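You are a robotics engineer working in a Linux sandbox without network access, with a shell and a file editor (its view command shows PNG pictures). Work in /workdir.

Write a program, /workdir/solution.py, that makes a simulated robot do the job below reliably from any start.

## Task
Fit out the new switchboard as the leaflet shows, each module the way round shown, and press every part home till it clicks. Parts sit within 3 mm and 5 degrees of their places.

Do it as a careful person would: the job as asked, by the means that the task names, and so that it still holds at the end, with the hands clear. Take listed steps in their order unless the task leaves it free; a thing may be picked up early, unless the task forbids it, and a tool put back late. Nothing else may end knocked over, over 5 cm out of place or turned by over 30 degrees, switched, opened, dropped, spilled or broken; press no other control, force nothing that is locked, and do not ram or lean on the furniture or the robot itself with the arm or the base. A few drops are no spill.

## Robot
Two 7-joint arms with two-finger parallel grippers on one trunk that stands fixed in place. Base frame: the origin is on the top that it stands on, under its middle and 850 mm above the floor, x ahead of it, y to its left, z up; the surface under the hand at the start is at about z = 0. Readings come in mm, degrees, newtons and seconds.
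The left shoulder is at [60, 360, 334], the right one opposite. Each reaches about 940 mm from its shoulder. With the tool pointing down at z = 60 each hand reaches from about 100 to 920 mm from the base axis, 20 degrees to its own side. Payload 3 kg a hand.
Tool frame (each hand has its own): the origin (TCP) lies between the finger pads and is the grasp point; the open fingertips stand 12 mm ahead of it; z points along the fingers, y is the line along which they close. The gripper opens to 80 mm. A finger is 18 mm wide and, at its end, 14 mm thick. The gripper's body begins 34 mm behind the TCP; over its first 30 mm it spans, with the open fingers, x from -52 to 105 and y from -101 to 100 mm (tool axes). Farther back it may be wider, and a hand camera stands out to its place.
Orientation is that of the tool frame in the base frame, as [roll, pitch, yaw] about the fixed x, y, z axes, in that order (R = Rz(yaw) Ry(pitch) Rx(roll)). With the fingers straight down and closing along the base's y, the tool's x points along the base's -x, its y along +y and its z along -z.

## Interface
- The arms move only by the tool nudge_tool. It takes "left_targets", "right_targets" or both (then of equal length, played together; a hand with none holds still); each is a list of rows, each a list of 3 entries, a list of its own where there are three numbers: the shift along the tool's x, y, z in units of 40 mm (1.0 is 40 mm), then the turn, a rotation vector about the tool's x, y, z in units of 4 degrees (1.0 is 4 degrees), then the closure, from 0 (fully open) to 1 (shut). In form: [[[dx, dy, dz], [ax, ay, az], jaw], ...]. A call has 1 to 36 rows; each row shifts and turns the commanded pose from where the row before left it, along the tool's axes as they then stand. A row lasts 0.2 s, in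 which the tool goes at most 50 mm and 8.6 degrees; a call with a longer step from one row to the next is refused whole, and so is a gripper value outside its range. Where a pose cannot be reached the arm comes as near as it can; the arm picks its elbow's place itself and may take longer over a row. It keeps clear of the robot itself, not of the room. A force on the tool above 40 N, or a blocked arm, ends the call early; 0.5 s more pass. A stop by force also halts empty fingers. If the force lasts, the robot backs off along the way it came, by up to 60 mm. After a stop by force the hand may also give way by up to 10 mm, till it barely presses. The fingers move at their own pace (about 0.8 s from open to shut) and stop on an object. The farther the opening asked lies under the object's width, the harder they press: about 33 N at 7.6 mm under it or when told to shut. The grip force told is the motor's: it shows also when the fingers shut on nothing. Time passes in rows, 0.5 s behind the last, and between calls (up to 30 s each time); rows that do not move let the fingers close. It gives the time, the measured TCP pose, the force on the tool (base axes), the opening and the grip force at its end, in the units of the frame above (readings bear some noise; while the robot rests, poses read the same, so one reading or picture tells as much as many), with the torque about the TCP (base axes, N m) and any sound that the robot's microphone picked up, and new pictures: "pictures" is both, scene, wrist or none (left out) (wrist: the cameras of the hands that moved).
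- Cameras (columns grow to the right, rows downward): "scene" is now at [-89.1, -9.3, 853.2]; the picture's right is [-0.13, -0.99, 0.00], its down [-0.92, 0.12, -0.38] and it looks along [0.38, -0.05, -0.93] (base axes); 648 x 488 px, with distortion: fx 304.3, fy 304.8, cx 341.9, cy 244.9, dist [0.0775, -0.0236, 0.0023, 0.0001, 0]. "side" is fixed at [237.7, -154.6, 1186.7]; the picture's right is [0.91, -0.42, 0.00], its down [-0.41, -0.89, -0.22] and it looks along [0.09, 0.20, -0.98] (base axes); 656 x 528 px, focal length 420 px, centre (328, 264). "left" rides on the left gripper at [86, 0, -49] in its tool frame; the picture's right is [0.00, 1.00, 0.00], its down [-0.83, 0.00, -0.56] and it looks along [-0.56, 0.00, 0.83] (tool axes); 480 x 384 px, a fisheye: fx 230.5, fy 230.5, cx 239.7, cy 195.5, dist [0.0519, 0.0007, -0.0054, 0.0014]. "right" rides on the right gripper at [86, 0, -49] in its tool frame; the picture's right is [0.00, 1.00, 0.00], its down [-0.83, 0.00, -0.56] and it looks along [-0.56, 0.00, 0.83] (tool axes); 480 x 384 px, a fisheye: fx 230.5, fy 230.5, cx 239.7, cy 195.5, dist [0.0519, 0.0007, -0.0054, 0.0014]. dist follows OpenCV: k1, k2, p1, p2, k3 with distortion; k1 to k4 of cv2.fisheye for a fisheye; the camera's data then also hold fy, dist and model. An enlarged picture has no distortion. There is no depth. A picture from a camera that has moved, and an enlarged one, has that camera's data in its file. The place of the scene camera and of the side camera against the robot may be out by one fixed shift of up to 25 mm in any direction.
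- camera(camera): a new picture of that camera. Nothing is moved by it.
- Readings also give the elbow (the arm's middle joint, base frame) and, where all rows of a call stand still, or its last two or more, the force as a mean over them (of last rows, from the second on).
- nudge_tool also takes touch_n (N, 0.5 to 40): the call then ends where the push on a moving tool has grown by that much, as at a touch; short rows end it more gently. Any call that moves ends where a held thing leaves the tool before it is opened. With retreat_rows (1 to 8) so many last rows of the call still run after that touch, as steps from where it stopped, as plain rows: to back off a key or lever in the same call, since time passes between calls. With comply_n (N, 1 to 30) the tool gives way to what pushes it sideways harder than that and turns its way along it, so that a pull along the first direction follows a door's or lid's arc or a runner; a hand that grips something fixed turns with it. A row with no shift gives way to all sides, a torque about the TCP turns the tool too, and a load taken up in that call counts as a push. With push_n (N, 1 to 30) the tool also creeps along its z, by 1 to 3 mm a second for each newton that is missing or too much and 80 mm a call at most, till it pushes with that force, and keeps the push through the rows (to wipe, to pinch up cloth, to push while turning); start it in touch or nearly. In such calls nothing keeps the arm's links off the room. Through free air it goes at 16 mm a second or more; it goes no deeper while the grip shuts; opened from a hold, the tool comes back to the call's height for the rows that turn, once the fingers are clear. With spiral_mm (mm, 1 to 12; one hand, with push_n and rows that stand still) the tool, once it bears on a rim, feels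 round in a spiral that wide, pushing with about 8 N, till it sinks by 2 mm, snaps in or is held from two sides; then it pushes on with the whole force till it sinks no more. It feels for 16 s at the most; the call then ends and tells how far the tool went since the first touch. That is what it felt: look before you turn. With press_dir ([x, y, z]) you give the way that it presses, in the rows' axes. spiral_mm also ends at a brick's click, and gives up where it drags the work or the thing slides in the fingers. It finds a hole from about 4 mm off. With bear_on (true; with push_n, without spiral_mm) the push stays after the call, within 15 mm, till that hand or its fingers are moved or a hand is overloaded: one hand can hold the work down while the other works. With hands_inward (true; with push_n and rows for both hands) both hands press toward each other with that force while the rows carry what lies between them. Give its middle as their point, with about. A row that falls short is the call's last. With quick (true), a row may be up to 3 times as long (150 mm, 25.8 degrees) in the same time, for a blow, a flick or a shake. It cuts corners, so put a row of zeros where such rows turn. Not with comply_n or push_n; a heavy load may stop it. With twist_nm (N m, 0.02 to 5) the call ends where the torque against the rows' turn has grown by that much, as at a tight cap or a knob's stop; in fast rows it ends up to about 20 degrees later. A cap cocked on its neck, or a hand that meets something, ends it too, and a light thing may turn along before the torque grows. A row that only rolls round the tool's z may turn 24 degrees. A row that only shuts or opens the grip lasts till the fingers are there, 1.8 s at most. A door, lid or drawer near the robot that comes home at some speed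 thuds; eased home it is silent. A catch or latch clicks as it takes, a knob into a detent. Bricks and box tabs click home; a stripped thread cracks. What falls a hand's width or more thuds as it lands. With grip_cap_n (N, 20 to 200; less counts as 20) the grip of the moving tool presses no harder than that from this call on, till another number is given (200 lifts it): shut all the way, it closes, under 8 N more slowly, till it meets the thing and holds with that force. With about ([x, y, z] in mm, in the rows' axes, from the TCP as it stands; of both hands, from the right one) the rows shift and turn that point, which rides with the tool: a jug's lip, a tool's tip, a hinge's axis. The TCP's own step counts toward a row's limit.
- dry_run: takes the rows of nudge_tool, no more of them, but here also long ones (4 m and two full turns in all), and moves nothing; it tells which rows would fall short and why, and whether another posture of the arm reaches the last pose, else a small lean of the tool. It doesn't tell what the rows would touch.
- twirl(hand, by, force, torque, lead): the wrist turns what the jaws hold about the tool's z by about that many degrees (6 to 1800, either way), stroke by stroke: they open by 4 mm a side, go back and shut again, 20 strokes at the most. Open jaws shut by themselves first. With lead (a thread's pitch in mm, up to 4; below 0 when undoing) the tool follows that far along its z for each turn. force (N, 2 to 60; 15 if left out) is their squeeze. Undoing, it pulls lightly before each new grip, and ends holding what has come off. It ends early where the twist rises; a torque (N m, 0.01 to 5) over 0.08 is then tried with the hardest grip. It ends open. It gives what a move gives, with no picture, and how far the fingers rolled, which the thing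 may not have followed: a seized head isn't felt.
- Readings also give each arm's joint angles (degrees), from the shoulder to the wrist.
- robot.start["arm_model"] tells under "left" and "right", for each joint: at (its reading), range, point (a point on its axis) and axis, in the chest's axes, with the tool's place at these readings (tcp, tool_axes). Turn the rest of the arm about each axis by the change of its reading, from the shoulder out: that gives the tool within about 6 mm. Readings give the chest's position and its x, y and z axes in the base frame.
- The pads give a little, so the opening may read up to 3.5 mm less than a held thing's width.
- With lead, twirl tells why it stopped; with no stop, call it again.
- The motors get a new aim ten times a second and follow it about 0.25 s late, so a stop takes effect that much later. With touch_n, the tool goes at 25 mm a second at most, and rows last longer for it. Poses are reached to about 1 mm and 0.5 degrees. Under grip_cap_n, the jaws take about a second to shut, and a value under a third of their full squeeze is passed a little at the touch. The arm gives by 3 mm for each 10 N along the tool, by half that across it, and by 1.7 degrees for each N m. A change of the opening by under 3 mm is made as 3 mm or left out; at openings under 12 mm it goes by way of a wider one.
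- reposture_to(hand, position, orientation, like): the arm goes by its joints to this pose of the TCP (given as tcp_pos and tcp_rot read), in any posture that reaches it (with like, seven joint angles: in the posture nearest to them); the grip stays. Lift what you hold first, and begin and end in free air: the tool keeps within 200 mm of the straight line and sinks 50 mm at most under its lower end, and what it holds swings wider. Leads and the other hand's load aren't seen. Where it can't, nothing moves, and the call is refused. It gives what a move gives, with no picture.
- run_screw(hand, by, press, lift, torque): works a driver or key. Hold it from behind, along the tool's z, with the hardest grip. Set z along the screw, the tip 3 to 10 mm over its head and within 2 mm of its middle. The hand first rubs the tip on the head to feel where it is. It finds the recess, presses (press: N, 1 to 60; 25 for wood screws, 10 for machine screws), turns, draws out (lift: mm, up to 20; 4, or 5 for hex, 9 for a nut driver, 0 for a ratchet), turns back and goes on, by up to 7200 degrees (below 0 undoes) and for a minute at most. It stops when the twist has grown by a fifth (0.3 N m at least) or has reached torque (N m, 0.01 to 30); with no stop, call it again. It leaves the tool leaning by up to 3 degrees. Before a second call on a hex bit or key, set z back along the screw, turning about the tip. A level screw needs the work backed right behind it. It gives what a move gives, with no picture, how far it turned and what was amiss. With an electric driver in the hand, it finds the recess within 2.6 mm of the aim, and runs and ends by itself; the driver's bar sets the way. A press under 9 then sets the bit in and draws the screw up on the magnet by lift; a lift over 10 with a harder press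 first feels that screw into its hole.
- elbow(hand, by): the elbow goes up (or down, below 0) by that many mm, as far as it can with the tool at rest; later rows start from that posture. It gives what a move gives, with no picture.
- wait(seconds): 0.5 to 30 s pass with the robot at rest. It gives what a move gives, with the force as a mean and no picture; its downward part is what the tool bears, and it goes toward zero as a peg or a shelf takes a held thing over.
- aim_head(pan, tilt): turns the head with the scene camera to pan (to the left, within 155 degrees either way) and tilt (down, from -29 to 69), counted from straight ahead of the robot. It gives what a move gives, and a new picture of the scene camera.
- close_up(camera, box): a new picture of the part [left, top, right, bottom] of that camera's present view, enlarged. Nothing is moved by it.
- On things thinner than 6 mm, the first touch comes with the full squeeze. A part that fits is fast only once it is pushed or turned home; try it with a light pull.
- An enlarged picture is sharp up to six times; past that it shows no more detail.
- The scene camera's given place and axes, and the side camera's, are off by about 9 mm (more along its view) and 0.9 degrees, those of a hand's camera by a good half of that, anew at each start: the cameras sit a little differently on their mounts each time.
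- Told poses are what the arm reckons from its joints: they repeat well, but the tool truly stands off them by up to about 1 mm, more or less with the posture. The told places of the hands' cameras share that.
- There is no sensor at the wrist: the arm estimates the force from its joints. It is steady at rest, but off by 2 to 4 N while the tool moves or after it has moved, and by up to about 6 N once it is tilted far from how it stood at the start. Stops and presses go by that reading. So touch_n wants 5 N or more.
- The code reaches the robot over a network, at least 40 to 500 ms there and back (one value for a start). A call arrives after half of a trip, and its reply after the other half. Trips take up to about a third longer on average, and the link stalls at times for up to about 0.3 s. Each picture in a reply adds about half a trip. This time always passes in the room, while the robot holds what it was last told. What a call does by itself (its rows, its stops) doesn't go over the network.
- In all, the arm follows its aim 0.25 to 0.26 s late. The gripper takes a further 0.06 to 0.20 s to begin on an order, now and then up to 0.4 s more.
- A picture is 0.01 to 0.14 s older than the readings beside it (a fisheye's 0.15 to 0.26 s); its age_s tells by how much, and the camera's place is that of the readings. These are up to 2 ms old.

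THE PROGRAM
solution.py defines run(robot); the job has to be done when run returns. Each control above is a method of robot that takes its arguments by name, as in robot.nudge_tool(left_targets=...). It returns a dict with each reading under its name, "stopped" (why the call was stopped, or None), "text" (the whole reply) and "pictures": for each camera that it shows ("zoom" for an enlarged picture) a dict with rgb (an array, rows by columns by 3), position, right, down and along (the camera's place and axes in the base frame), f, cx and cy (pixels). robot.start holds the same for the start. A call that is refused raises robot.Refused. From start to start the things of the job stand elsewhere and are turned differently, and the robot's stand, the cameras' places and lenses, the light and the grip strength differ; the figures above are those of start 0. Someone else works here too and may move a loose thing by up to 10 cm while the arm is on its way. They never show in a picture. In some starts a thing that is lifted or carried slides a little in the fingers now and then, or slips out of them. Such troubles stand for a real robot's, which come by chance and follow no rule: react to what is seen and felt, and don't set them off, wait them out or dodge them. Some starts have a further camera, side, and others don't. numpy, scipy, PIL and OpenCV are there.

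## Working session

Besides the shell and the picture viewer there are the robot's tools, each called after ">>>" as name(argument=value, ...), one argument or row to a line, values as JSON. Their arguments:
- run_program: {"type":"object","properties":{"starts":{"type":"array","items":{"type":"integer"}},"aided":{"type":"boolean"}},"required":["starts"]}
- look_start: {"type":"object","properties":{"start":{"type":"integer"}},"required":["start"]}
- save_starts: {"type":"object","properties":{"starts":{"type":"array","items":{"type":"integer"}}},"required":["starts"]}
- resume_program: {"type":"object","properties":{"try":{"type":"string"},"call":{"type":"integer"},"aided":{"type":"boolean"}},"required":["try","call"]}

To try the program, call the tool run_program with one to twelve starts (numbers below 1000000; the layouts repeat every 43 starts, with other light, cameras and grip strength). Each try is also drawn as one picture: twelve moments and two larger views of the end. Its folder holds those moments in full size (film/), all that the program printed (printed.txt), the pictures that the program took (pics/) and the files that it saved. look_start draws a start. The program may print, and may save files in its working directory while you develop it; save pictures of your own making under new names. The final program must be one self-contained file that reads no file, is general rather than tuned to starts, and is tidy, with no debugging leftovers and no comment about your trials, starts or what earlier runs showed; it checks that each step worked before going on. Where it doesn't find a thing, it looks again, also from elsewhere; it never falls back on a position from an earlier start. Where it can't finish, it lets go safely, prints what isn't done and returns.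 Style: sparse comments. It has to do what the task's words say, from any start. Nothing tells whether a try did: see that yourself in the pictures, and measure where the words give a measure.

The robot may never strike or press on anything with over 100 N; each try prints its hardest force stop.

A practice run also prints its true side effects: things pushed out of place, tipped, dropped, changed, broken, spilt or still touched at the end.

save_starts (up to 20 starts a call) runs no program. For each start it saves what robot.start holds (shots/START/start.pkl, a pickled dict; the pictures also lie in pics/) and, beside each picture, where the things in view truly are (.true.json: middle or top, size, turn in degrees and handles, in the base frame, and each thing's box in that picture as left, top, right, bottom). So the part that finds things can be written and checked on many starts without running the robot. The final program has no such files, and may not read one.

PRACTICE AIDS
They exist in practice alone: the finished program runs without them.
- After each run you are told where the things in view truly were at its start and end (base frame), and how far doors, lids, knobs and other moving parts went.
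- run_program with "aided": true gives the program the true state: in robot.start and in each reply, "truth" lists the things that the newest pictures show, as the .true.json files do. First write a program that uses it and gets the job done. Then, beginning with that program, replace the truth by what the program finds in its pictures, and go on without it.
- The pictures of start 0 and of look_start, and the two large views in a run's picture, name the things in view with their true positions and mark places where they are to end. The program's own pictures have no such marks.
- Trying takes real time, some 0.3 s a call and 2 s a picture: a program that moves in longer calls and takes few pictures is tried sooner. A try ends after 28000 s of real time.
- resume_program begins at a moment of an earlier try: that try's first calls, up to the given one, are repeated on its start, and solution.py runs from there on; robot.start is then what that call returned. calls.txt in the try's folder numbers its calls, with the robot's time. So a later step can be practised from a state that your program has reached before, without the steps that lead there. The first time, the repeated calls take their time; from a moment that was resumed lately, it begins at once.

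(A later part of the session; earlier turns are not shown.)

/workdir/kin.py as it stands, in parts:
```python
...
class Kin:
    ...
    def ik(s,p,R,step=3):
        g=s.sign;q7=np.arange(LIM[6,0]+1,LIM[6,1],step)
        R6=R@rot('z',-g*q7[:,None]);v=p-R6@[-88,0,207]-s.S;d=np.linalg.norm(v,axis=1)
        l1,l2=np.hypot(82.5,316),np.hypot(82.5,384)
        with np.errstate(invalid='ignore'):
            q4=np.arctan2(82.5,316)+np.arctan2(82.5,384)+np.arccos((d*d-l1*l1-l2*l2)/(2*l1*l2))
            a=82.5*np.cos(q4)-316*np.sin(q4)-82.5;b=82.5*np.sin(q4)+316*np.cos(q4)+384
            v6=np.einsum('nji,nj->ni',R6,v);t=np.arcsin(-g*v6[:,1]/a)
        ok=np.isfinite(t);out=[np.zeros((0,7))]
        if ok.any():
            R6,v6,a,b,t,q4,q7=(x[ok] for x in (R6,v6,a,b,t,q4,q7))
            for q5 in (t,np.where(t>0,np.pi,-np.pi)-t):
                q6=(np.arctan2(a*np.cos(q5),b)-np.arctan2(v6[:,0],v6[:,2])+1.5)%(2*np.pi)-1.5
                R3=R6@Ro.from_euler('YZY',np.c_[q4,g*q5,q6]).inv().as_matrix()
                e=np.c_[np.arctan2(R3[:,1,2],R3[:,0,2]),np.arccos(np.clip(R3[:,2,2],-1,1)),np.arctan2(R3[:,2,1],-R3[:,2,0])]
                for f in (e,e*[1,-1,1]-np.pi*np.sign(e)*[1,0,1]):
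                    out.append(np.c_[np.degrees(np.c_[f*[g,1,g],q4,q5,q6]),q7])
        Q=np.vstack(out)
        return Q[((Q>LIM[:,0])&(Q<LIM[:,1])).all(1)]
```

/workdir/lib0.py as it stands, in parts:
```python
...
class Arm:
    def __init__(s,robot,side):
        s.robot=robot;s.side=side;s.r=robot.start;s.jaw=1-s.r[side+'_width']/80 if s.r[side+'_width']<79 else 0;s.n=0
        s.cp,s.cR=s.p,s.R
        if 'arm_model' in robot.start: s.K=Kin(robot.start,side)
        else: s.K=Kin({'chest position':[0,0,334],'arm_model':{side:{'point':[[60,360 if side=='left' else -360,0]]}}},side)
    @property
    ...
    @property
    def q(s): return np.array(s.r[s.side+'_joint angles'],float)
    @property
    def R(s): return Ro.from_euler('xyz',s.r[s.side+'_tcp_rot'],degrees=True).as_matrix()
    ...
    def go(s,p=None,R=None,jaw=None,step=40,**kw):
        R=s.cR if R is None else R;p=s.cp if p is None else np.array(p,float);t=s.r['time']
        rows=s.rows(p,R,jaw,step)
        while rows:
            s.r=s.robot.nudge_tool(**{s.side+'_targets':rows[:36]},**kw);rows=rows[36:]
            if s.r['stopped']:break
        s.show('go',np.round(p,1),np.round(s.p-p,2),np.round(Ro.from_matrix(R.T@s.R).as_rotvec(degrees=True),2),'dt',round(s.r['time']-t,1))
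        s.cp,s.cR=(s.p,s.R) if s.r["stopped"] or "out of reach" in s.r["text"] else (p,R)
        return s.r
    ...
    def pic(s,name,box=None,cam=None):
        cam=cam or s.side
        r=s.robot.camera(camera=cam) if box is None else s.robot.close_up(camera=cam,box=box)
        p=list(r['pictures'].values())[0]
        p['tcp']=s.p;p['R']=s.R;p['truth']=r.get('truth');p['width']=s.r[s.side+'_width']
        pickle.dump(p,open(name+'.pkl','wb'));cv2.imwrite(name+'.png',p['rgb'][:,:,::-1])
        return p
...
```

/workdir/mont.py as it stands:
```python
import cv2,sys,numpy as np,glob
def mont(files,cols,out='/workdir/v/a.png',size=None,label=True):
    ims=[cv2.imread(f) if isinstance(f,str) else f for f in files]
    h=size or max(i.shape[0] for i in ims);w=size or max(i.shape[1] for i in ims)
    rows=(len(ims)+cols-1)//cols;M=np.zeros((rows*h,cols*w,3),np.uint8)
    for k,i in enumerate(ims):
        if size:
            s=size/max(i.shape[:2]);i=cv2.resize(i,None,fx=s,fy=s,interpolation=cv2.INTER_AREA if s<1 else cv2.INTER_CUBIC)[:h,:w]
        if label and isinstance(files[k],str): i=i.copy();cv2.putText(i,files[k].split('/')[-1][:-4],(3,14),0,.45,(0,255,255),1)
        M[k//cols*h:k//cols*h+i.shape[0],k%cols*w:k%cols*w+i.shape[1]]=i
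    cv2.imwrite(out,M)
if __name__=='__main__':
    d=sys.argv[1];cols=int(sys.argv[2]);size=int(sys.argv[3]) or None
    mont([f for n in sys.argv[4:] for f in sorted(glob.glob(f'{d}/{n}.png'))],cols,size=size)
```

View /workdir/v/a.png

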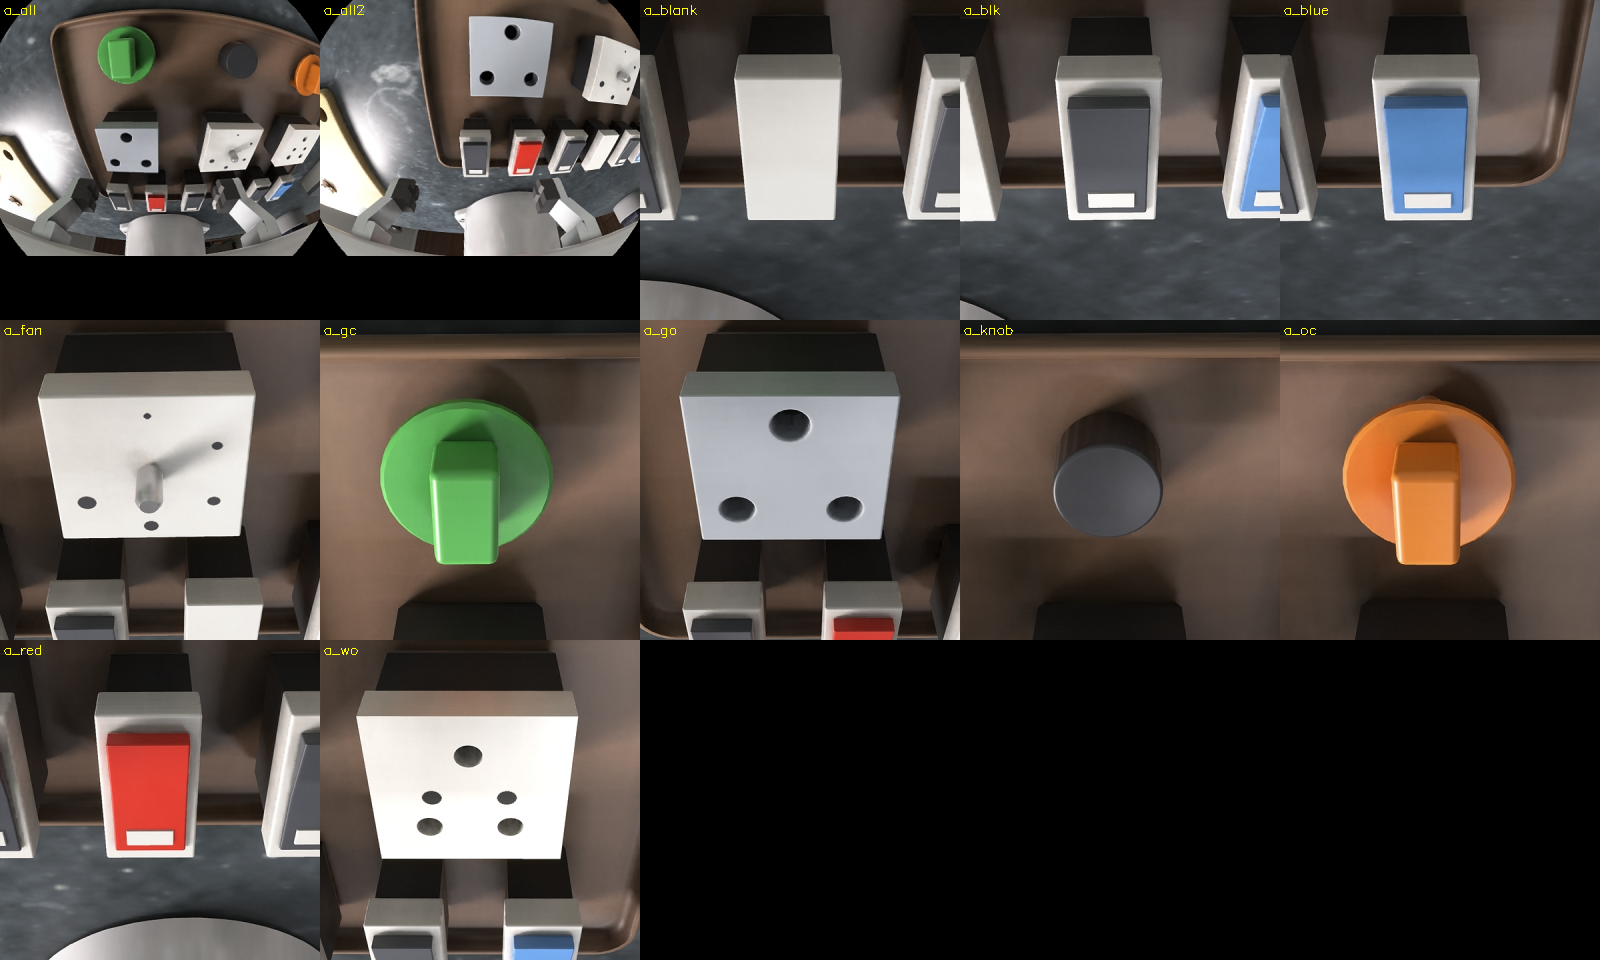

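```bash
mkdir -p /workdir/src && cd /workdir && cat > src/a_head.py <<'EOF'
"""Fit out the modular switchboard: modules, cover plate, fan knob, safety caps.

Lengths are in mm, angles in degrees, poses are 4 x 4 matrices in the base frame.
"""
import itertools

import cv2
import numpy as np
from scipy.optimize import least_squares
from scipy.spatial.transform import Rotation


# ---------------------------------------------------------------- poses

def turn(axes, angles):
    return Rotation.from_euler(axes, angles, degrees=True).as_matrix()


def pose(position=(0, 0, 0), rotation=np.eye(3)):
    matrix = np.eye(4)
    matrix[:3, :3], matrix[:3, 3] = rotation, position
    return matrix


def flat(x, y, z, yaw=0.0):
    return pose((x, y, z), turn('z', yaw))


def pointing_down(position, yaw, lean=0.0):
    """A tool pose with the camera's side toward yaw; lean tips the camera's view outward."""
    return pose(position, turn('ZXY', [yaw, 180, lean]))


def shifted(matrix, by):
    return pose(matrix[:3, 3] + by, matrix[:3, :3])


def twisted(matrix, twist):
    """The pose shifted and turned along its own axes."""
    return matrix @ pose(twist[:3], Rotation.from_rotvec(twist[3:], degrees=True).as_matrix())


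def twist_between(first, second):
    step = np.linalg.inv(first) @ second
    return np.r_[step[:3, 3], Rotation.from_matrix(step[:3, :3]).as_rotvec(degrees=True)]


def apply(matrix, points):
    return np.asarray(points, float) @ matrix[:3, :3].T + matrix[:3, 3]


def yaw_of(matrix):
    return np.degrees(np.arctan2(matrix[1, 0], matrix[0, 0]))


def wrap(angle, period=360):
    return (angle + period / 2) % period - period / 2


def norm(vectors):
    return np.linalg.norm(vectors, axis=-1)

EOF
cat > src/c_vision.py <<'EOF'

# ---------------------------------------------------------------- vision

class View:
    """An enlarged (pinhole) picture of a hand camera, with what is known to block its sight."""

    def __init__(self, picture, mount, blockers):
        axes = np.array([picture['right'], picture['down'], picture['along']]).T
        self.told = pose(picture['position'], Rotation.from_matrix(axes).as_matrix())
        self.camera = twisted(self.told, mount)
        self.focal, self.middle = picture['f'], np.array([picture['cx'], picture['cy']])
        self.image = cv2.GaussianBlur(np.asarray(picture['rgb'], np.float32), (0, 0), 0.8)
        self.size = np.array(self.image.shape[1::-1])
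        self.blockers = blockers

    def project(self, points, camera=None):
        local = apply(np.linalg.inv(self.camera if camera is None else camera), points)
        return local[..., :2] / np.maximum(local[..., 2:], 1) * self.focal + self.middle

    def on_level(self, pixels, z):
        rays = np.c_[(pixels - self.middle) / self.focal, np.ones(len(pixels))] @ self.camera[:3, :3].T
        return self.camera[:3, 3] + rays * (z - self.camera[2, 3]) / np.minimum(rays[:, 2:], -0.2)

    def sample(self, pixels):
        return cv2.remap(self.image, pixels.astype(np.float32), None, cv2.INTER_LINEAR,
                         borderMode=cv2.BORDER_REPLICATE)

    def shows(self, points, blockers=()):
        pixels = self.project(points)
        shown = ((pixels > 3) & (pixels < self.size - 4)).all(-1)
        for place, boxes in [*self.blockers, *blockers]:
            back = np.linalg.inv(place)
            start = apply(back, points)[:, None]
            way = apply(back, self.camera[:3, 3]) - start + 1e-9
            low, high = (boxes[:, 0] - start) / way, (boxes[:, 1] - start) / way
            enters, leaves = np.minimum(low, high).max(-1), np.maximum(low, high).min(-1)
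            shown &= ~(np.maximum(enters, 0) < np.minimum(leaves, 1)).any(1)
        return shown


class Contour:
    """The picture's edges that run beside each visible piece of a shape's outline."""

    def __init__(self, view, shape, place, reach, blockers=()):
        blockers = [(place, shape.solids), *blockers]
        ends = apply(place, shape.edges)
        pixels = view.project(ends)
        along = pixels[:, 1] - pixels[:, 0]
        self.shown = (view.shows(ends[:, 0], blockers) & view.shows(ends[:, 1], blockers)
                      & (norm(along) > 1.5))
        self.view, self.count = view, int(self.shown.sum())
        if not self.count:
            return
        pixels, along = pixels[self.shown], along[self.shown]
        self.points = shape.edges[self.shown].mean(1)
        self.normals = along[:, ::-1] * [1, -1] / norm(along)[:, None]
        self.pixels = view.project(apply(place, self.points))
        self.scale = view.focal / apply(np.linalg.inv(view.camera) @ place, self.points)[:, 2]
        span = int(reach * self.scale.max()) + 4
        steps = np.arange(-span, span + 1)
        line = self.pixels[:, None] + steps[:, None] * self.normals[:, None]
        profile = np.mean([view.sample(line + t * along[:, None]) for t in np.linspace(-0.4, 0.4, 7)], 0)
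        slope = norm(profile[:, 2:] - profile[:, :-2])
        before, here, after = slope[:, :-2], slope[:, 1:-1], slope[:, 2:]
        peak = (here >= before) & (here > after)
        floor = 2.5 + 0.04 * profile[:, 2:-2].mean(-1)
        self.offsets = steps[2:-2] + peak * 0.5 * (before - after) / np.minimum(before - 2 * here + after, -1e-6)
        self.weights = peak * here ** 2 / (here ** 2 + floor ** 2)

    def moves(self, place, camera=None):
        """How far, in pixels, each piece lies from where the picture was read."""
        return ((self.view.project(apply(place, self.points), camera) - self.pixels) * self.normals).sum(-1)

    def nearest(self, moves, width):
        """Offset and weight of the edge that suits each piece best."""
        spread = np.maximum(width * self.scale, 0.7)[:, None]
        weights = self.weights * np.exp(-0.5 * ((self.offsets - moves[:, None]) / spread) ** 2)
        best = np.arange(self.count), weights.argmax(1)
        return self.offsets[best], weights[best]

    def slopes(self, place):
        return np.array([self.moves(twisted(place, 0.01 * axis)) for axis in np.eye(6)]).T / 0.01

    def best_twist(self, place, spans, step):
        """Tries a grid of twists within the spans."""
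        slopes = self.slopes(place)
        effect = np.percentile(np.abs(slopes) / self.scale[:, None], 90, axis=0)
        counts = np.floor(np.asarray(spans) * effect / step + 0.5).astype(int)
        twists = np.stack(np.meshgrid(*[np.linspace(-s, s, 2 * n + 1) if n else [0]
                                        for s, n in zip(spans, counts)]), -1).reshape(-1, 6)
        width = self.offsets.shape[1]
        spread = np.maximum(0.7 * step * self.scale, 1)[:, None, None]
        lags = np.arange(width)[:, None] - np.arange(width)
        table = (self.weights[:, None] * np.exp(-0.5 * (lags / spread) ** 2)).max(-1)
        index = np.clip(np.rint(twists @ slopes.T).astype(int) + width // 2, 0, width - 1)
        scores = table[np.arange(self.count), index].mean(1)
        scores -= 0.01 * norm(twists / np.maximum(spans, 1e-6))
        return twists[scores.argmax()]


def fit(view, shape, place, spans, slack, blockers=()):
    """Lays a shape's edges on the picture's: searched within spans, then settled with slack to each axis.

    Gives the pose and the share of the shape's visible edges that the picture bears out.
    """
    reach = max(spans[:3]) * 1.3 + np.radians(max(spans[3:])) * shape.radius + 1
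    contour = Contour(view, shape, place, reach, blockers)
    if contour.count < 8:
        return place, 0.0
    step = max(0.5, max(spans[:3]) / 8, 1 / contour.scale.mean())
    place = twisted(place, contour.best_twist(place, spans, step))
    stiffness = 1 / np.maximum(slack, 1e-4) ** 2
    total = np.zeros(6)
    for width in (step, 0.5, 0.3):
        contour = Contour(view, shape, place, 3 * width, blockers)
        if contour.count < 8:
            return place, 0.0
        slopes, twist = contour.slopes(place), np.zeros(6)
        for _ in range(6):
            offsets, weights = contour.nearest(slopes @ twist, width)
            weighed = slopes.T * weights / np.maximum(0.5 * contour.scale, 1) ** 2
            twist = np.linalg.solve(weighed @ slopes + np.diag(stiffness), weighed @ offsets - stiffness * total)
        place, total = twisted(place, twist), total + twist
    return place, contour.nearest(contour.moves(place), 0.35)[1].mean()

EOF
cat > src/b_shapes.py <<'EOF'

# ---------------------------------------------------------------- the parts, each in its own frame

def path(*corners, piece=5):
    """A polyline cut into short pieces."""
    pieces = []
    for start, end in zip(corners, corners[1:]):
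        points = np.linspace(start, end, int(np.ceil(norm(np.subtract(end, start)) / piece)) + 1)
        pieces += zip(points, points[1:])
    return pieces


def rectangle(width, length, z, x=0, y=0, piece=5):
    corners = [(x + a * width / 2, y + b * length / 2, z) for a, b in ((1, 1), (-1, 1), (-1, -1), (1, -1), (1, 1))]
    return path(*corners, piece=piece)


def circle(diameter, z, x=0, y=0):
    angles = np.linspace(0, 2 * np.pi, max(8, int(diameter * 0.8)), endpoint=False)
    out = np.c_[np.cos(angles), np.sin(angles), 0 * angles] * diameter / 2
    along = np.c_[-out[:, 1], out[:, 0], 0 * angles] * angles[1] * 0.4
    return list(zip(out + (x, y, z) - along, out + (x, y, z) + along))


def uprights(width, length, low, high):
    return [piece for a in (-1, 1) for b in (-1, 1)
            for piece in path((a * width / 2, b * length / 2, low), (a * width / 2, b * length / 2, high))]


def block(width, length, low, high, x=0, y=0):
    return (x - width / 2, y - length / 2, low), (x + width / 2, y + length / 2, high)


def drum(diameter, low, high):
    return [block(diameter * np.cos(a), diameter * np.sin(a), low, high) for a in np.radians([15, 35, 55, 75])]


class Shape:
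    """Edges to be seen and solid blocks; the origin is under the middle of the foot."""

    def __init__(self, edges, blocks):
        self.edges = np.array(edges, float)
        self.blocks = np.array(blocks, float)
        self.solids = self.blocks + [[0.15], [-0.15]]
        self.radius = norm(self.edges).max()

EOF
cat > dev.py <<'EOF'
import pickle,glob,sys,time
for f in ('a_head','b_shapes','c_vision'): exec(open(f'/workdir/src/{f}.py').read())
from mont import mont
np.set_printoptions(precision=2,suppress=True,linewidth=200)
def load(f): return pickle.load(open(f+'.pkl','rb'))
def hand_blocks(w):
    return np.array([block(20,15.5,-10,13,y=s*(w/2+7.4)) for s in (1,-1)]+[block(24,33,-40,-8,y=s*(w/2+16)) for s in (1,-1)]+[block(87,202,-100,-33,x=-8.5)],float)
def view_of(p,k):
    return View(p,np.array(k,float),[(pose(p['tcp'],p['R']),hand_blocks(p.get('width',80)))])
def draw(v,items,scale=1,rgb=None,thin=1):
    im=np.clip(v.image,0,255).astype(np.uint8)[:,:,::-1].copy() if rgb is None else rgb[:,:,::-1].copy()
    im=cv2.resize(im,None,fx=scale,fy=scale,interpolation=cv2.INTER_CUBIC)
    for shape,T in items:
        c=Contour(v,shape,T,1)
        if not c.count: continue
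        w=c.nearest(c.moves(T),.35)[1]
        for e,wi in zip(v.project(apply(T,shape.edges[c.shown])),w):
            m=e.mean(0);e=(m+(e-m)*.6+.5)*scale-.5
            cv2.line(im,tuple((e[0]*16).astype(int)),tuple((e[1]*16).astype(int)),(0,255,0) if wi>.4 else (255,0,255),1,cv2.LINE_AA,4)
    return im
EOF
python3 -c "
from dev import *
for n in ['004_start1/k%d'%i for i in range(8)]+['006_start1/a_blk','009_start1/g3','010_start2/c0','010_start2/c1','010_start2/c5']:
    p=load('runs/'+n);print(n,p.get('model'),p['f'],p['cx'],p['cy'],p['tcp'],p['rgb'].shape,np.array(p['along'])@p['R'],p.get('width'))
print(p['along'],p['position'],p.keys())
"; python3 mont.py runs/004_start1 4 380 'k*'
```

```text
004_start1/k0 fisheye 230.5 239.7 195.5 [288.8  -0.6 200.6] (384, 480, 3) [-0.56 -0.    0.83] 80.0
004_start1/k1 fisheye 230.5 239.7 195.5 [289.2   0.9 119.5] (384, 480, 3) [-0.56 -0.    0.83] 80.0
004_start1/k2 fisheye 230.5 239.7 195.5 [271.2   0.  120.3] (384, 480, 3) [-0.56  0.    0.83] 80.0
004_start1/k3 None 346.2 239.1 361.5 [271.2   0.  120.3] (480, 480, 3) [-0.56  0.    0.83] 80.0
004_start1/k4 fisheye 230.5 239.7 195.5 [271.1  -0.2 120.4] (384, 480, 3) [-0.56  0.    0.83] 80.0
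004_start1/k5 None 346.2 239.1 361.5 [271.1  -0.2 120.4] (480, 480, 3) [-0.56  0.    0.83] 80.0
004_start1/k6 fisheye 230.5 239.7 195.5 [270.2   0.4 120.5] (384, 480, 3) [-0.56 -0.    0.83] 80.0
004_start1/k7 None 346.2 239.1 361.5 [270.2   0.4 120.5] (480, 480, 3) [-0.56 -0.    0.83] 80.0
006_start1/a_blk None 781.3 246.5 87.5 [234.5 254.8  75.9] (480, 480, 3) [-0.56 -0.    0.83] 80.0
009_start1/g3 None 609.9 238.8 102.2 [271.1  30.1 130.4] (480, 480, 3) [-0.56  0.    0.83] 20.9
010_start2/c0 None 243.3 239.1 328.9 [ 399.7 -339.9  200.4] (480, 480, 3) [-0.56 -0.    0.83] 80.0
010_start2/c1 None 243.3 239.1 328.9 [ 449.6 -340.1  119.6] (480, 480, 3) [-0.57  0.    0.82] 80.0
010_start2/c5 None 243.3 239.1 328.9 [ 299.2 -249.9  101. ] (480, 480, 3) [-0.56 -0.    0.83] 80.0
[-0.   -0.56 -0.83] [ 299.4 -163.9  149.2] dict_keys(['position', 'right', 'down', 'along', 'f', 'cx', 'cy', 'age_s', 'rgb', 'tcp', 'R', 'truth', 'width'])
```

View /workdir/v/a.png

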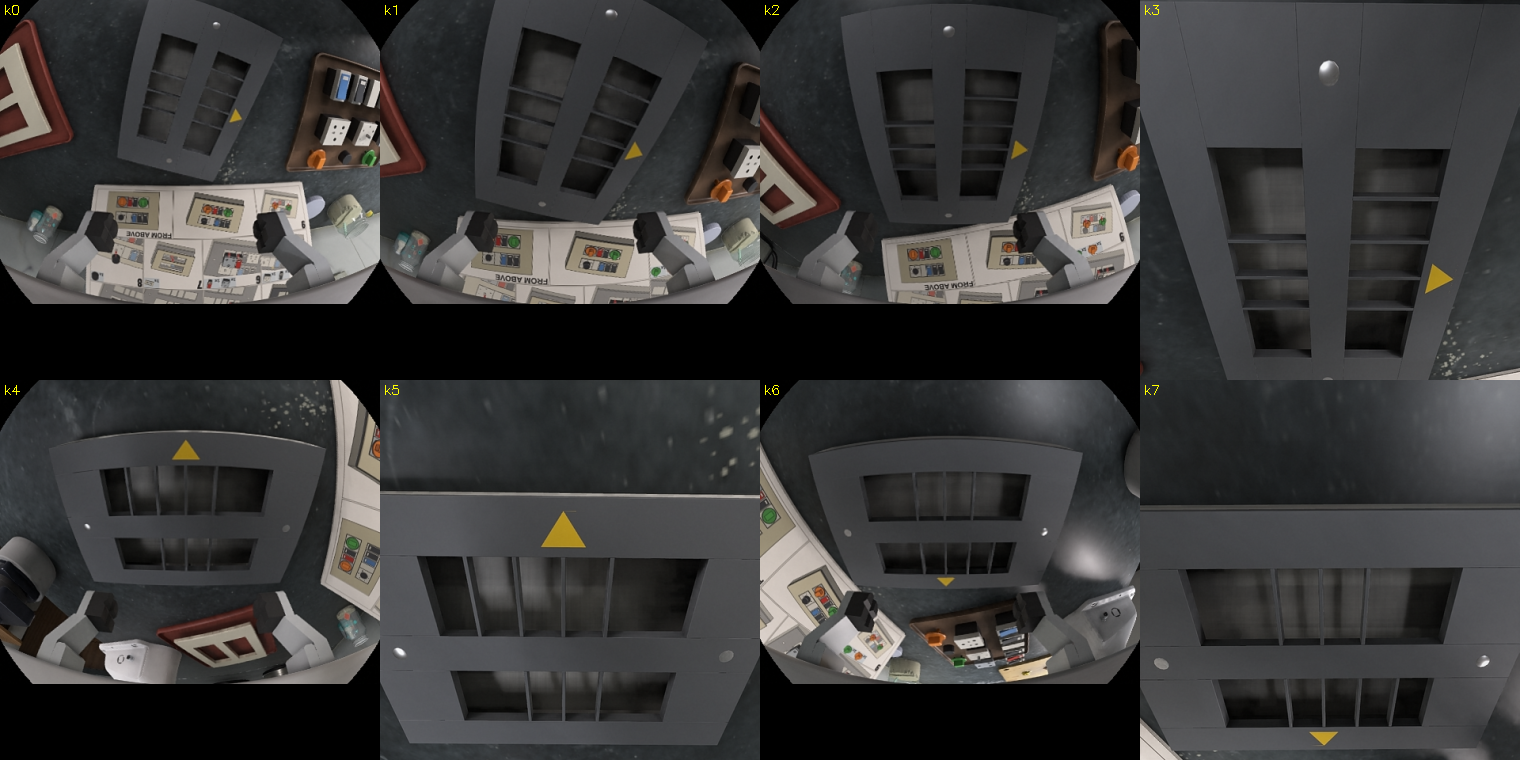

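```bash
cd /workdir && cat > src/d_motion.py <<'EOF'

# ---------------------------------------------------------------- arms

LIMITS = np.array([[-164, 164], [-99, 99], [-164, 164], [6, 174], [-164, 164], [-33, 179], [-209, 119]])
UPPER_ARM, FOREARM, WRIST = np.array([82.5, 0, 316]), np.array([-82.5, 0, 384]), np.array([-88, 0, 207])
HAND_RIM = np.array([[x, y, -40] for x, y in ((105, 0), (-52, 0), (0, 101), (0, -101),
                                              (20, 98), (20, -98), (-20, 98), (-20, -98))])
BASE_RADIUS = 101
FINGER_REACH = 12


class Trouble(Exception):
    """A step did not work."""


class Kinematics:
    def __init__(self, start, side):
        self.sign = 1 if side == 'right' else -1
        self.shoulder = np.add(start['chest position'], start['arm_model'][side]['point'][0])
        self.refused = []

    def forward(self, joints):
        """Tool positions and rotations for rows of joint angles."""
        q = np.atleast_2d(joints) * [self.sign, 1, self.sign, 1, self.sign, 1, self.sign]
        upper = turn('ZYZ', q[:, :3])
        fore = upper @ turn('y', q[:, 3:4])
        wrist = fore @ turn('ZY', q[:, 4:6])
        return self.shoulder + upper @ UPPER_ARM + fore @ FOREARM + wrist @ WRIST, wrist @ turn('z', q[:, 6:])

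    def postures(self, tool):
        """All postures that reach a pose, over a grid of angles of the last joint."""
        q7 = np.arange(LIMITS[6, 0] + 1, LIMITS[6, 1], 2.0)
        wrist = tool[:3, :3] @ turn('z', -self.sign * q7[:, None])
        span = np.einsum('nji,nj->ni', wrist, tool[:3, 3] - wrist @ WRIST - self.shoulder)
        upper, fore = norm(UPPER_ARM), norm(FOREARM)
        with np.errstate(invalid='ignore'):
            q4 = (np.arccos((norm(span) ** 2 - upper ** 2 - fore ** 2) / (2 * upper * fore))
                  + np.arcsin(UPPER_ARM[0] / upper) - np.arcsin(FOREARM[0] / fore))
            across = UPPER_ARM[0] * np.cos(q4) - UPPER_ARM[2] * np.sin(q4) + FOREARM[0]
            along = UPPER_ARM[0] * np.sin(q4) + UPPER_ARM[2] * np.cos(q4) + FOREARM[2]
            swivel = np.arcsin(-self.sign * span[:, 1] / across)
        found = [np.zeros((0, 7))]
        real = np.isfinite(swivel)
        if real.any():
            q7, wrist, span, q4, across, along, swivel = (
                values[real] for values in (q7, wrist, span, q4, across, along, swivel))
            for q5 in (swivel, np.copysign(np.pi, swivel) - swivel):
                q6 = np.arctan2(across * np.cos(q5), along) - np.arctan2(span[:, 0], span[:, 2])
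                lower = np.c_[np.degrees(q4), np.degrees(q5), wrap(np.degrees(q6) - 90) + 90]
                arm = wrist @ turn('YZY', lower * [1, self.sign, 1]).transpose(0, 2, 1)
                angles = np.degrees([self.sign * np.arctan2(arm[:, 1, 2], arm[:, 0, 2]),
                                     np.arccos(np.clip(arm[:, 2, 2], -1, 1)),
                                     self.sign * np.arctan2(arm[:, 2, 1], -arm[:, 2, 0])]).T
                found += [np.c_[angles, lower, q7], np.c_[wrap(angles * [1, -1, 1] + [180, 0, 180]), lower, q7]]
        found = np.vstack(found)
        return found[((found > LIMITS[:, 0] + 1) & (found < LIMITS[:, 1] - 1)).all(1)]

    @staticmethod
    def features(joints):
        """Coordinates in which distance means motion, also with the upper arm upright."""
        q1, q2, q3 = joints[:, :3].T
        return np.c_[q1 + q3, 2 * q2 * np.cos(np.radians(q1)), 2 * q2 * np.sin(np.radians(q1)),
                     0.3 * q1, 0.3 * q3, joints[:, 3:]]

    def strain(self, joints):
        """Grows near joint limits, with the elbow swung aside and near postures that were refused."""
        margin = np.minimum(joints - LIMITS[:, 0], LIMITS[:, 1] - joints)
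        strain = 400 * (np.exp(-margin / [8, 8, 8, 5, 5, 5, 8])).sum(1)
        strain += 0.1 * (joints[:, 1] * np.sin(np.radians(joints[:, 2]))) ** 2
        for refused in self.refused:
            strain += 3000 * np.exp(-(norm(self.features(joints) - self.features(refused[None])) / 12) ** 2)
        return strain

    def room(self, tool):
        """How far the hand stays off the two arms' bases."""
        rim = apply(tool, HAND_RIM)[:, :2]
        return min(norm(rim - self.shoulder[:2] * [1, side]).min() for side in (1, -1)) - BASE_RADIUS

    def ease(self, tool):
        """The least strain with which a pose is reached."""
        postures = self.postures(tool)
        return self.strain(postures).min() if len(postures) and self.room(tool) >= 0 else np.inf

    def follow(self, joints, tools):
        """The smoothest row of postures along a row of tool poses, and its cost."""
        layers, sources, cost = [np.array([joints])], [], np.zeros(1)
        allowed = min(0, self.room(tools[0]), self.room(tools[-1])) - 2
        for index, tool in enumerate(tools):
            layer = self.postures(tool)
            if not len(layer) or self.room(tool) < allowed:
                return np.inf, None
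            steps = ((self.features(layers[-1])[:, None] - self.features(layer)) ** 2).sum(-1) + cost[:, None]
            sources.append(steps.argmin(0))
            cost = steps.min(0) + self.strain(layer) * (8 if index == len(tools) - 1 else 0.5)
            layers.append(layer)
        index, postures = cost.argmin(), []
        for layer, source in zip(layers[::-1], sources[::-1]):
            postures.insert(0, layer[index])
            index = source[index]
        return cost.min(), postures

    def strays(self, first, last, line):
        """How far the tool leaves a line of points, or the upright, between two postures."""
        places, rotations = self.forward(np.linspace(first, last, 9)[1:-1])
        off = norm(places[:, None] - line).min(1)
        return max(off.max(), np.degrees(np.arccos(np.clip(-rotations[:, 2, 2], -1, 1))).max())

    def plan(self, joints, tool, goals):
        """Few postures between which plain joint moves keep the tool upright and on the goals' polyline."""
        corners = np.array([tool[:3, 3], *(goal[:3, 3] for goal in goals)])
        lengths = norm(np.diff(corners, axis=0)) + 1e-3
        marks = np.r_[0, np.cumsum(lengths)]
        line = np.array([np.interp(np.linspace(0, marks[-1], 200), marks, axis) for axis in corners.T]).T
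        swing = wrap(yaw_of(goals[-1]) - yaw_of(tool))
        best = np.inf, None
        for by in (swing, swing - np.copysign(360, swing)):
            tools, yaw = [], yaw_of(tool)
            for index, (start, end) in enumerate(zip(corners, corners[1:])):
                turning = by if index == lengths.argmax() else 0
                count = int(max(lengths[index] / 20, abs(turning) / 10, 12 * (index == lengths.argmax()))) + 1
                tools += [pointing_down(start + (end - start) * t, yaw + turning * t)
                          for t in np.linspace(0, 1, count + 1)[1:]]
                yaw += turning
            cost, postures = self.follow(joints, tools)
            if cost + 20 * abs(by) >= best[0]:
                continue
            chosen = [np.array(joints)]
            while postures:
                reachable = [i for i, q in enumerate(postures) if np.abs(q - chosen[-1]).max() < 60 or i == 0]
                index = next((i for i in reachable[::-1] if self.strays(chosen[-1], postures[i], line) < 8), 0)
                if self.strays(chosen[-1], postures[index], line) > 20:
                    break
                chosen.append(postures[index])
                postures = postures[index + 1:]
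            else:
                best = cost + 20 * abs(by), chosen[1:]
        return best[1]


class Arm:
    def __init__(self, robot, side):
        self.robot, self.side, self.reply = robot, side, robot.start
        self.kinematics = Kinematics(robot.start, side)
        self.aim, self.opening = self.tool, 80
        self.mount = np.zeros(6)

    def reading(self, name):
        return np.array(self.reply[f'{self.side}_{name}'], float)

    @property
    def tool(self):
        return pose(self.reading('tcp_pos'), turn('xyz', self.reading('tcp_rot')))

    def nudge(self, goal=None, opening=None, pace=15, **options):
        """A straight move, pace mm a row; gives why it was stopped, if it was."""
        goal = self.aim if goal is None else goal
        self.opening = self.opening if opening is None else opening
        twist = twist_between(self.aim, goal)
        count = int(min(36, max(1, np.ceil(norm(twist[:3]) / pace), np.ceil(norm(twist[3:]) / 5))))
        rows = [[Rotation.from_rotvec(-twist[3:] * i / count, degrees=True).apply(twist[:3] / count / 40).tolist(),
                 (twist[3:] / count / 4).tolist(), 1 - self.opening / 80] for i in range(count)]
        self.reply = self.robot.nudge_tool(**{f'{self.side}_targets': rows}, **options)
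        stopped = self.reply['stopped'] or ('out of reach' if 'out of reach' in self.reply['text'] else None)
        self.aim = self.tool if stopped or 'push_n' in options else goal
        return stopped

    def travel(self, *goals):
        """Moves through free air along the goals, minding the arm's posture."""
        goals = list(goals)
        for _ in range(8):
            postures = self.kinematics.plan(self.reading('joint angles'), self.tool, goals)
            if postures is None:
                break
            try:
                for joints in postures:
                    (place,), (rotation,) = self.kinematics.forward(joints)
                    self.reply = self.robot.reposture_to(
                        hand=self.side, position=place.tolist(), like=joints.tolist(),
                        orientation=Rotation.from_matrix(rotation).as_euler('xyz', degrees=True).tolist())
                    self.aim = pose(place, rotation)
                    if self.reply['stopped']:
                        self.aim = self.tool
                        raise Trouble(self.reply['stopped'])
                return
            except self.robot.Refused as e:
                print('REFUSED', np.round(joints), np.round(place), e)
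                self.kinematics.refused.append(joints)
        raise Trouble(f'the {self.side} arm finds no way to {np.round(goals[-1][:3, 3])}')

    def blocks(self):
        half = float(self.reading('width')) / 2
        return np.array([*(block(20, 15.5, -10, 13, y=side * (half + 7.4)) for side in (1, -1)),
                         *(block(24, 33, -40, -8, y=side * (half + 16)) for side in (1, -1)),
                         block(87, 202, -100, -33, x=-8.5)])

    def look(self, points):
        """An enlarged picture of the hand's camera round these points."""
        lens = self.robot.start['pictures'][self.side]
        mount = twisted(self.lens_mount(), self.mount)
        local = apply(np.linalg.inv(self.tool @ mount), points)
        slant = np.arctan2(norm(local[:, :2]), local[:, 2])
        radius = lens['f'] * slant * (1 + lens['dist'][0] * slant ** 2)
        pixels = local[:, :2] * (radius / (norm(local[:, :2]) + 1e-9))[:, None] + [lens['cx'], lens['cy']]
        size = np.array(lens['rgb'].shape[1::-1])
        pixels = np.clip(pixels, 0, size)
        half = np.clip(np.ptp(pixels, axis=0).max() / 2, 45, 170)
        middle = np.clip((pixels.min(0) + pixels.max(0)) / 2, half, size - half)
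        box = [int(value) for value in (*(middle - half), *(middle + half))]
        picture = self.robot.close_up(camera=self.side, box=box)['pictures']['zoom']
        return View(picture, self.mount, [(self.tool, self.blocks())])

    def lens_mount(self):
        start, lens = self.robot.start, self.robot.start['pictures'][self.side]
        tool = pose(start[f'{self.side}_tcp_pos'], turn('xyz', start[f'{self.side}_tcp_rot']))
        return np.linalg.inv(tool) @ pose(lens['position'], np.array([lens['right'], lens['down'], lens['along']]).T)

EOF
cat > dbg.py <<'EOF'

import pickle
np.set_printoptions(precision=2,suppress=True,linewidth=200)
_View=View.__init__
_n=[0]
def _init(self,picture,mount,blockers):
    _View(self,picture,mount,blockers);self.picture=picture
View.__init__=_init
def keep(view,arm,name):
    p=dict(view.picture);T=arm.tool;p.update(tcp=T[:3,3],R=T[:3,:3],width=float(arm.reading('width')),side=arm.side,mount=arm.mount.copy(),q=arm.reading('joint angles'))
    pickle.dump(p,open(name+'.pkl','wb'));cv2.imwrite(name+'.png',np.asarray(p['rgb'])[:,:,::-1])
EOF
cat > t_plan.py <<'EOF'
from dev import *
exec(open('src/d_motion.py').read())
st=pickle.load(open('shots/1/start.pkl','rb'))
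print(st['pictures']['left'].keys(),st['pictures']['left']['along'])
K=Kinematics(st,'left');q=np.array(st['left_joint angles'])
def go(*g):
    global q
    t=time.time();p,R=K.forward(q);r=K.plan(q,pose(p[0],R[0]),list(g))
    print('to',g[-1][:3,3],round(yaw_of(g[-1])),'t%.1f'%(time.time()-t),None if r is None else len(r))
    if r is None: return
    for x in r: print('    ',np.round(x).astype(int),np.round(K.forward(x)[0][0]))
    q=r[-1]
D=pointing_down
go(D([340,420,220],0));go(D([340,220,220],0));go(D([340,20,220],0));go(D([340,-180,220],0))
go(D([290,400,110],0),D([245,415,80],0),D([233,415,66],0))
go(D([245,415,80],0),D([290,400,110],0),D([240,50,110],72),D([240,50,85],72))
go(D([240,50,110],72),D([280,335,110],0),D([240,335,78],0),D([224,335,66],0))
go(D([240,335,78],0),D([280,335,110],0),D([240,-100,110],-150),D([240,-100,85],-150))
EOF
python3 t_plan.py
```

```text
dict_keys(['position', 'right', 'down', 'along', 'f', 'cx', 'cy', 'fy', 'dist', 'model', 'age_s', 'rgb']) [ 0.56  0.   -0.83]
to [340. 420. 220.] 0 t0.0 3
     [  0 -36  -3 156  -2  60 -58] [403. 376. 313.]
     [   3  -39  -10  164   -8   55 -114] [374. 397. 270.]
     [  16  -45  -35  171  -31   52 -170] [340. 420. 220.]
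to [340. 220. 220.] 0 t0.1 2
     [  30  -41  -21  172  -19   49 -154] [340. 297. 220.]
     [  41  -34  -17  168  -13   45 -144] [340. 220. 220.]
to [340.  20. 220.] 0 t0.1 2
     [  34  -24    4  162    2   42 -144] [340. 143. 220.]
     [  47   -8    3  147    1   42 -130] [340.  20. 220.]
to [ 340. -180.  220.] 0 t0.0 2
     [  42   12   19  122   -5   47 -116] [ 340. -134.  220.]
     [  58   17    5  113   -2   50 -116] [ 340. -180.  220.]
to [233. 415.  66.] 0 t0.1 None
to [240.  50.  85.] 72 t0.1 None
to [224. 335.  66.] 0 t0.1 None
to [ 240. -100.   85.] -150 t0.1 None
```

```bash
cd /workdir && cat > t2.py <<'EOF'
from dev import *
exec(open('src/d_motion.py').read())
st=pickle.load(open('shots/1/start.pkl','rb'))
K=Kinematics(st,'left');D=pointing_down
for p in ([340,300,110],[320,400,110],[305,400,110],[290,400,110],[275,400,100],[260,400,90],[245,415,80],[233,415,66],[223,360,66],[223,360,41],[240,200,80]):
    Q=K.postures(D(p,0));Q=Q[np.abs(Q[:,0])<90]
    print(p,len(Q),round(K.room(D(p,0))),'q5:',np.round(np.sort(Q[:,4])[::max(1,len(Q)//24)]).astype(int).tolist(),'best',np.round(Q[K.strain(Q).argmin()]).astype(int),round(K.strain(Q).min()))
EOF
python3 t2.py
```

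```text
[340, 300, 110] 46 135 q5: [-163, -161, -159, -157, -156, -154, -152, -150, -148, -147, -145, -143, -141, -139, -138, -136, -134, -79, -75, -71, -67, -64, -61, -58, -55, -51, 52, 55, 58, 134, 136, 138, 140, 141, 143, 145, 147, 149, 150, 152, 154, 156, 158, 159, 161, 163] best [-36  16  56 147 150 -27  46] 172
[320, 400, 110] 40 111 q5: [-162, -161, -159, -157, -155, -154, -152, -150, -149, -147, -145, -143, -142, -140, -138, -136, -134, -132, -131, -129, 129, 131, 133, 135, 137, 138, 140, 142, 144, 145, 147, 149, 151, 152, 154, 156, 158, 159, 161, 163] best [-66  14  66 152 149 -26  28] 136
[305, 400, 110] 43 96 q5: [-161, -160, -158, -156, -155, -153, -151, -150, -148, -146, -145, -143, -141, -139, -138, -136, -134, -132, -130, -128, -126, 126, 128, 130, 132, 133, 135, 137, 139, 141, 142, 144, 146, 148, 149, 151, 153, 154, 156, 158, 159, 161, 163] best [-72  13  72 154 149 -25  28] 120
[290, 400, 110] 46 81 q5: [-162, -161, -159, -157, -156, -154, -152, -151, -149, -148, -146, -144, -142, -141, -139, -137, -136, -134, -132, -130, -128, -126, -125, 125, 127, 129, 130, 132, 134, 136, 138, 139, 141, 143, 144, 146, 148, 149, 151, 153, 154, 156, 158, 159, 161, 162] best [  60   12  -80  157 -149  -24  -48] 112
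[275, 400, 100] 55 67 q5: [-162, -159, -155, -152, -149, -146, -142, -139, -136, -132, -129, -125, -121, -117, 118, 122, 126, 129, 133, 136, 140, 143, 146, 150, 153, 156, 159, 162] best [  58   11  -79  160 -147  -21  -52] 87
[260, 400, 90] 64 52 q5: [-163, -160, -157, -154, -150, -147, -144, -141, -138, -134, -131, -127, -124, -120, -116, -112, 109, 114, 118, 122, 125, 129, 132, 135, 139, 142, 145, 148, 152, 155, 158, 161] best [-76  10  76 163 147 -18  32] 82
[245, 415, 80] 66 43 q5: [-163, -160, -157, -154, -151, -148, -145, -141, -138, -135, -132, -128, -125, -122, -118, -114, -110, 111, 115, 119, 122, 126, 129, 133, 136, 139, 142, 145, 148, 151, 154, 157, 160] best [-71   9  67 164 147 -14  28] 87
[233, 415, 66] 60 32 q5: [-163, -160, -157, -154, -151, -148, -145, -142, -139, -136, -133, -130, -127, -124, -120, 118, 121, 124, 127, 131, 134, 137, 140, 143, 146, 149, 152, 154, 157, 160] best [  12    8  -43  166 -148  -10  -62] 101
[223, 360, 66] 46 10 q5: [-162, -161, -159, -158, -157, -155, -154, -153, -151, -150, -148, -147, -146, -144, -143, -141, -140, -138, -137, -136, -134, -133, -131, 131, 133, 134, 136, 137, 138, 140, 141, 143, 144, 146, 147, 148, 150, 151, 153, 154, 155, 157, 158, 159, 161, 162] best [  32    6  -46  169 -150   -8  -44] 169
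[223, 360, 41] 54 10 q5: [-163, -160, -157, -155, -152, -149, -147, -144, -141, -139, -136, -133, -131, -128, 130, 132, 135, 137, 140, 143, 145, 148, 151, 153, 156, 159, 161] best [ -10   11   -5  168 -149   -2  -46] 137
[240, 200, 80] 58 71 q5: [-163, -159, -156, -153, -150, -146, -143, -139, -136, -132, -129, -125, -121, -117, -113, -109, 119, 123, 126, 130, 134, 137, 141, 144, 147, 151, 154, 157, 160] best [  83   14  -52  156 -145  -19   -2] 54
```

```bash
cd /workdir && cat > t2.py <<'EOF'
from dev import *
exec(open('src/d_motion.py').read())
st=pickle.load(open('shots/1/start.pkl','rb'))
K=Kinematics(st,'left');D=pointing_down
for z in (80,110,160,220):
  for r in (220,250,280,300,320,340,360,400,450):
    Q=K.postures(D([60+r,360,z],0));Q=Q[(Q[:,4]<0)]
    s=np.sort(Q[:,4]);g=np.diff(np.r_[-164,s,0]);i=g.argmax();e=np.r_[-164,s,0]
    m=Q[np.abs(Q[:,4]+90).argmin()] if len(Q) else []
    print(z,r,'gap',round(e[i]),round(e[i+1]),np.round(m).astype(int))
EOF
python3 t2.py
```

```text
80 220 gap -107 0 [  69   29  -85  168 -107  -30  -86]
80 250 gap -112 0 [  64   29  -78  161 -112  -31  -78]
80 280 gap -54 0 [-110   38   86  169  -81   39 -128]
80 300 gap -121 -101 [-108   57   83  165  -88   56 -126]
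80 320 gap -126 -101 [-104   57   82  162  -87   57 -126]
80 340 gap -132 -101 [-101   62   81  158  -87   60 -126]
80 360 gap -139 -101 [ -95   48   78  155  -79   48 -128]
80 400 gap -160 -98 [ -90   58   78  148  -82   57 -128]
80 450 gap -164 -80 [ -83   61   76  140  -80   59 -130]
110 220 gap -122 0 [  81   27  -96  165 -122  -32  -70]
110 250 gap -127 0 [  72   25  -86  158 -127  -31  -62]
110 280 gap -61 0 [-118   56   93  170  -81   57 -130]
110 300 gap -137 -95 [-113   68   89  166  -85   69 -128]
110 320 gap -141 -83 [-109   64   89  163  -83   65 -128]
110 340 gap -148 -82 [-105   64   88  160  -82   65 -128]
110 360 gap -159 -82 [-102   65   87  156  -82   66 -128]
110 400 gap -164 -95 [ -95   73   86  149  -85   73 -128]
110 450 gap -164 -81 [ -87   69   83  140  -81   70 -130]
160 220 gap -158 0 [ 117   14 -125  158 -158  -32  -28]
160 250 gap -164 0 []
160 280 gap -164 -85 [-117   98   97  169  -85   99 -128]
160 300 gap -164 -82 [-114   89   98  166  -82   91 -128]
160 320 gap -164 -81 [-111   84   97  163  -81   87 -128]
160 340 gap -164 -81 [-107   82   97  159  -81   85 -128]
160 360 gap -164 -81 [-104   81   96  156  -81   84 -128]
160 400 gap -164 -83 [ -97   85   95  149  -83   88 -128]
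160 450 gap -164 -81 [ -90   79   93  140  -81   83 -130]
220 220 gap -164 0 []
220 250 gap -164 -66 [-123   93  114  172  -66   97 -130]
220 280 gap -164 -70 [-116   92  111  167  -70   97 -128]
220 300 gap -164 -73 [-110   97  109  163  -73  102 -126]
220 320 gap -164 -74 [-107   95  108  160  -74  101 -126]
220 340 gap -164 -76 [-103   94  107  157  -76  101 -126]
220 360 gap -164 -77 [-100   94  107  153  -77  101 -126]
220 400 gap -164 -76 [ -96   86  104  147  -76   95 -128]
220 450 gap -164 -84 [ -85   97  105  137  -84  105 -128]
```

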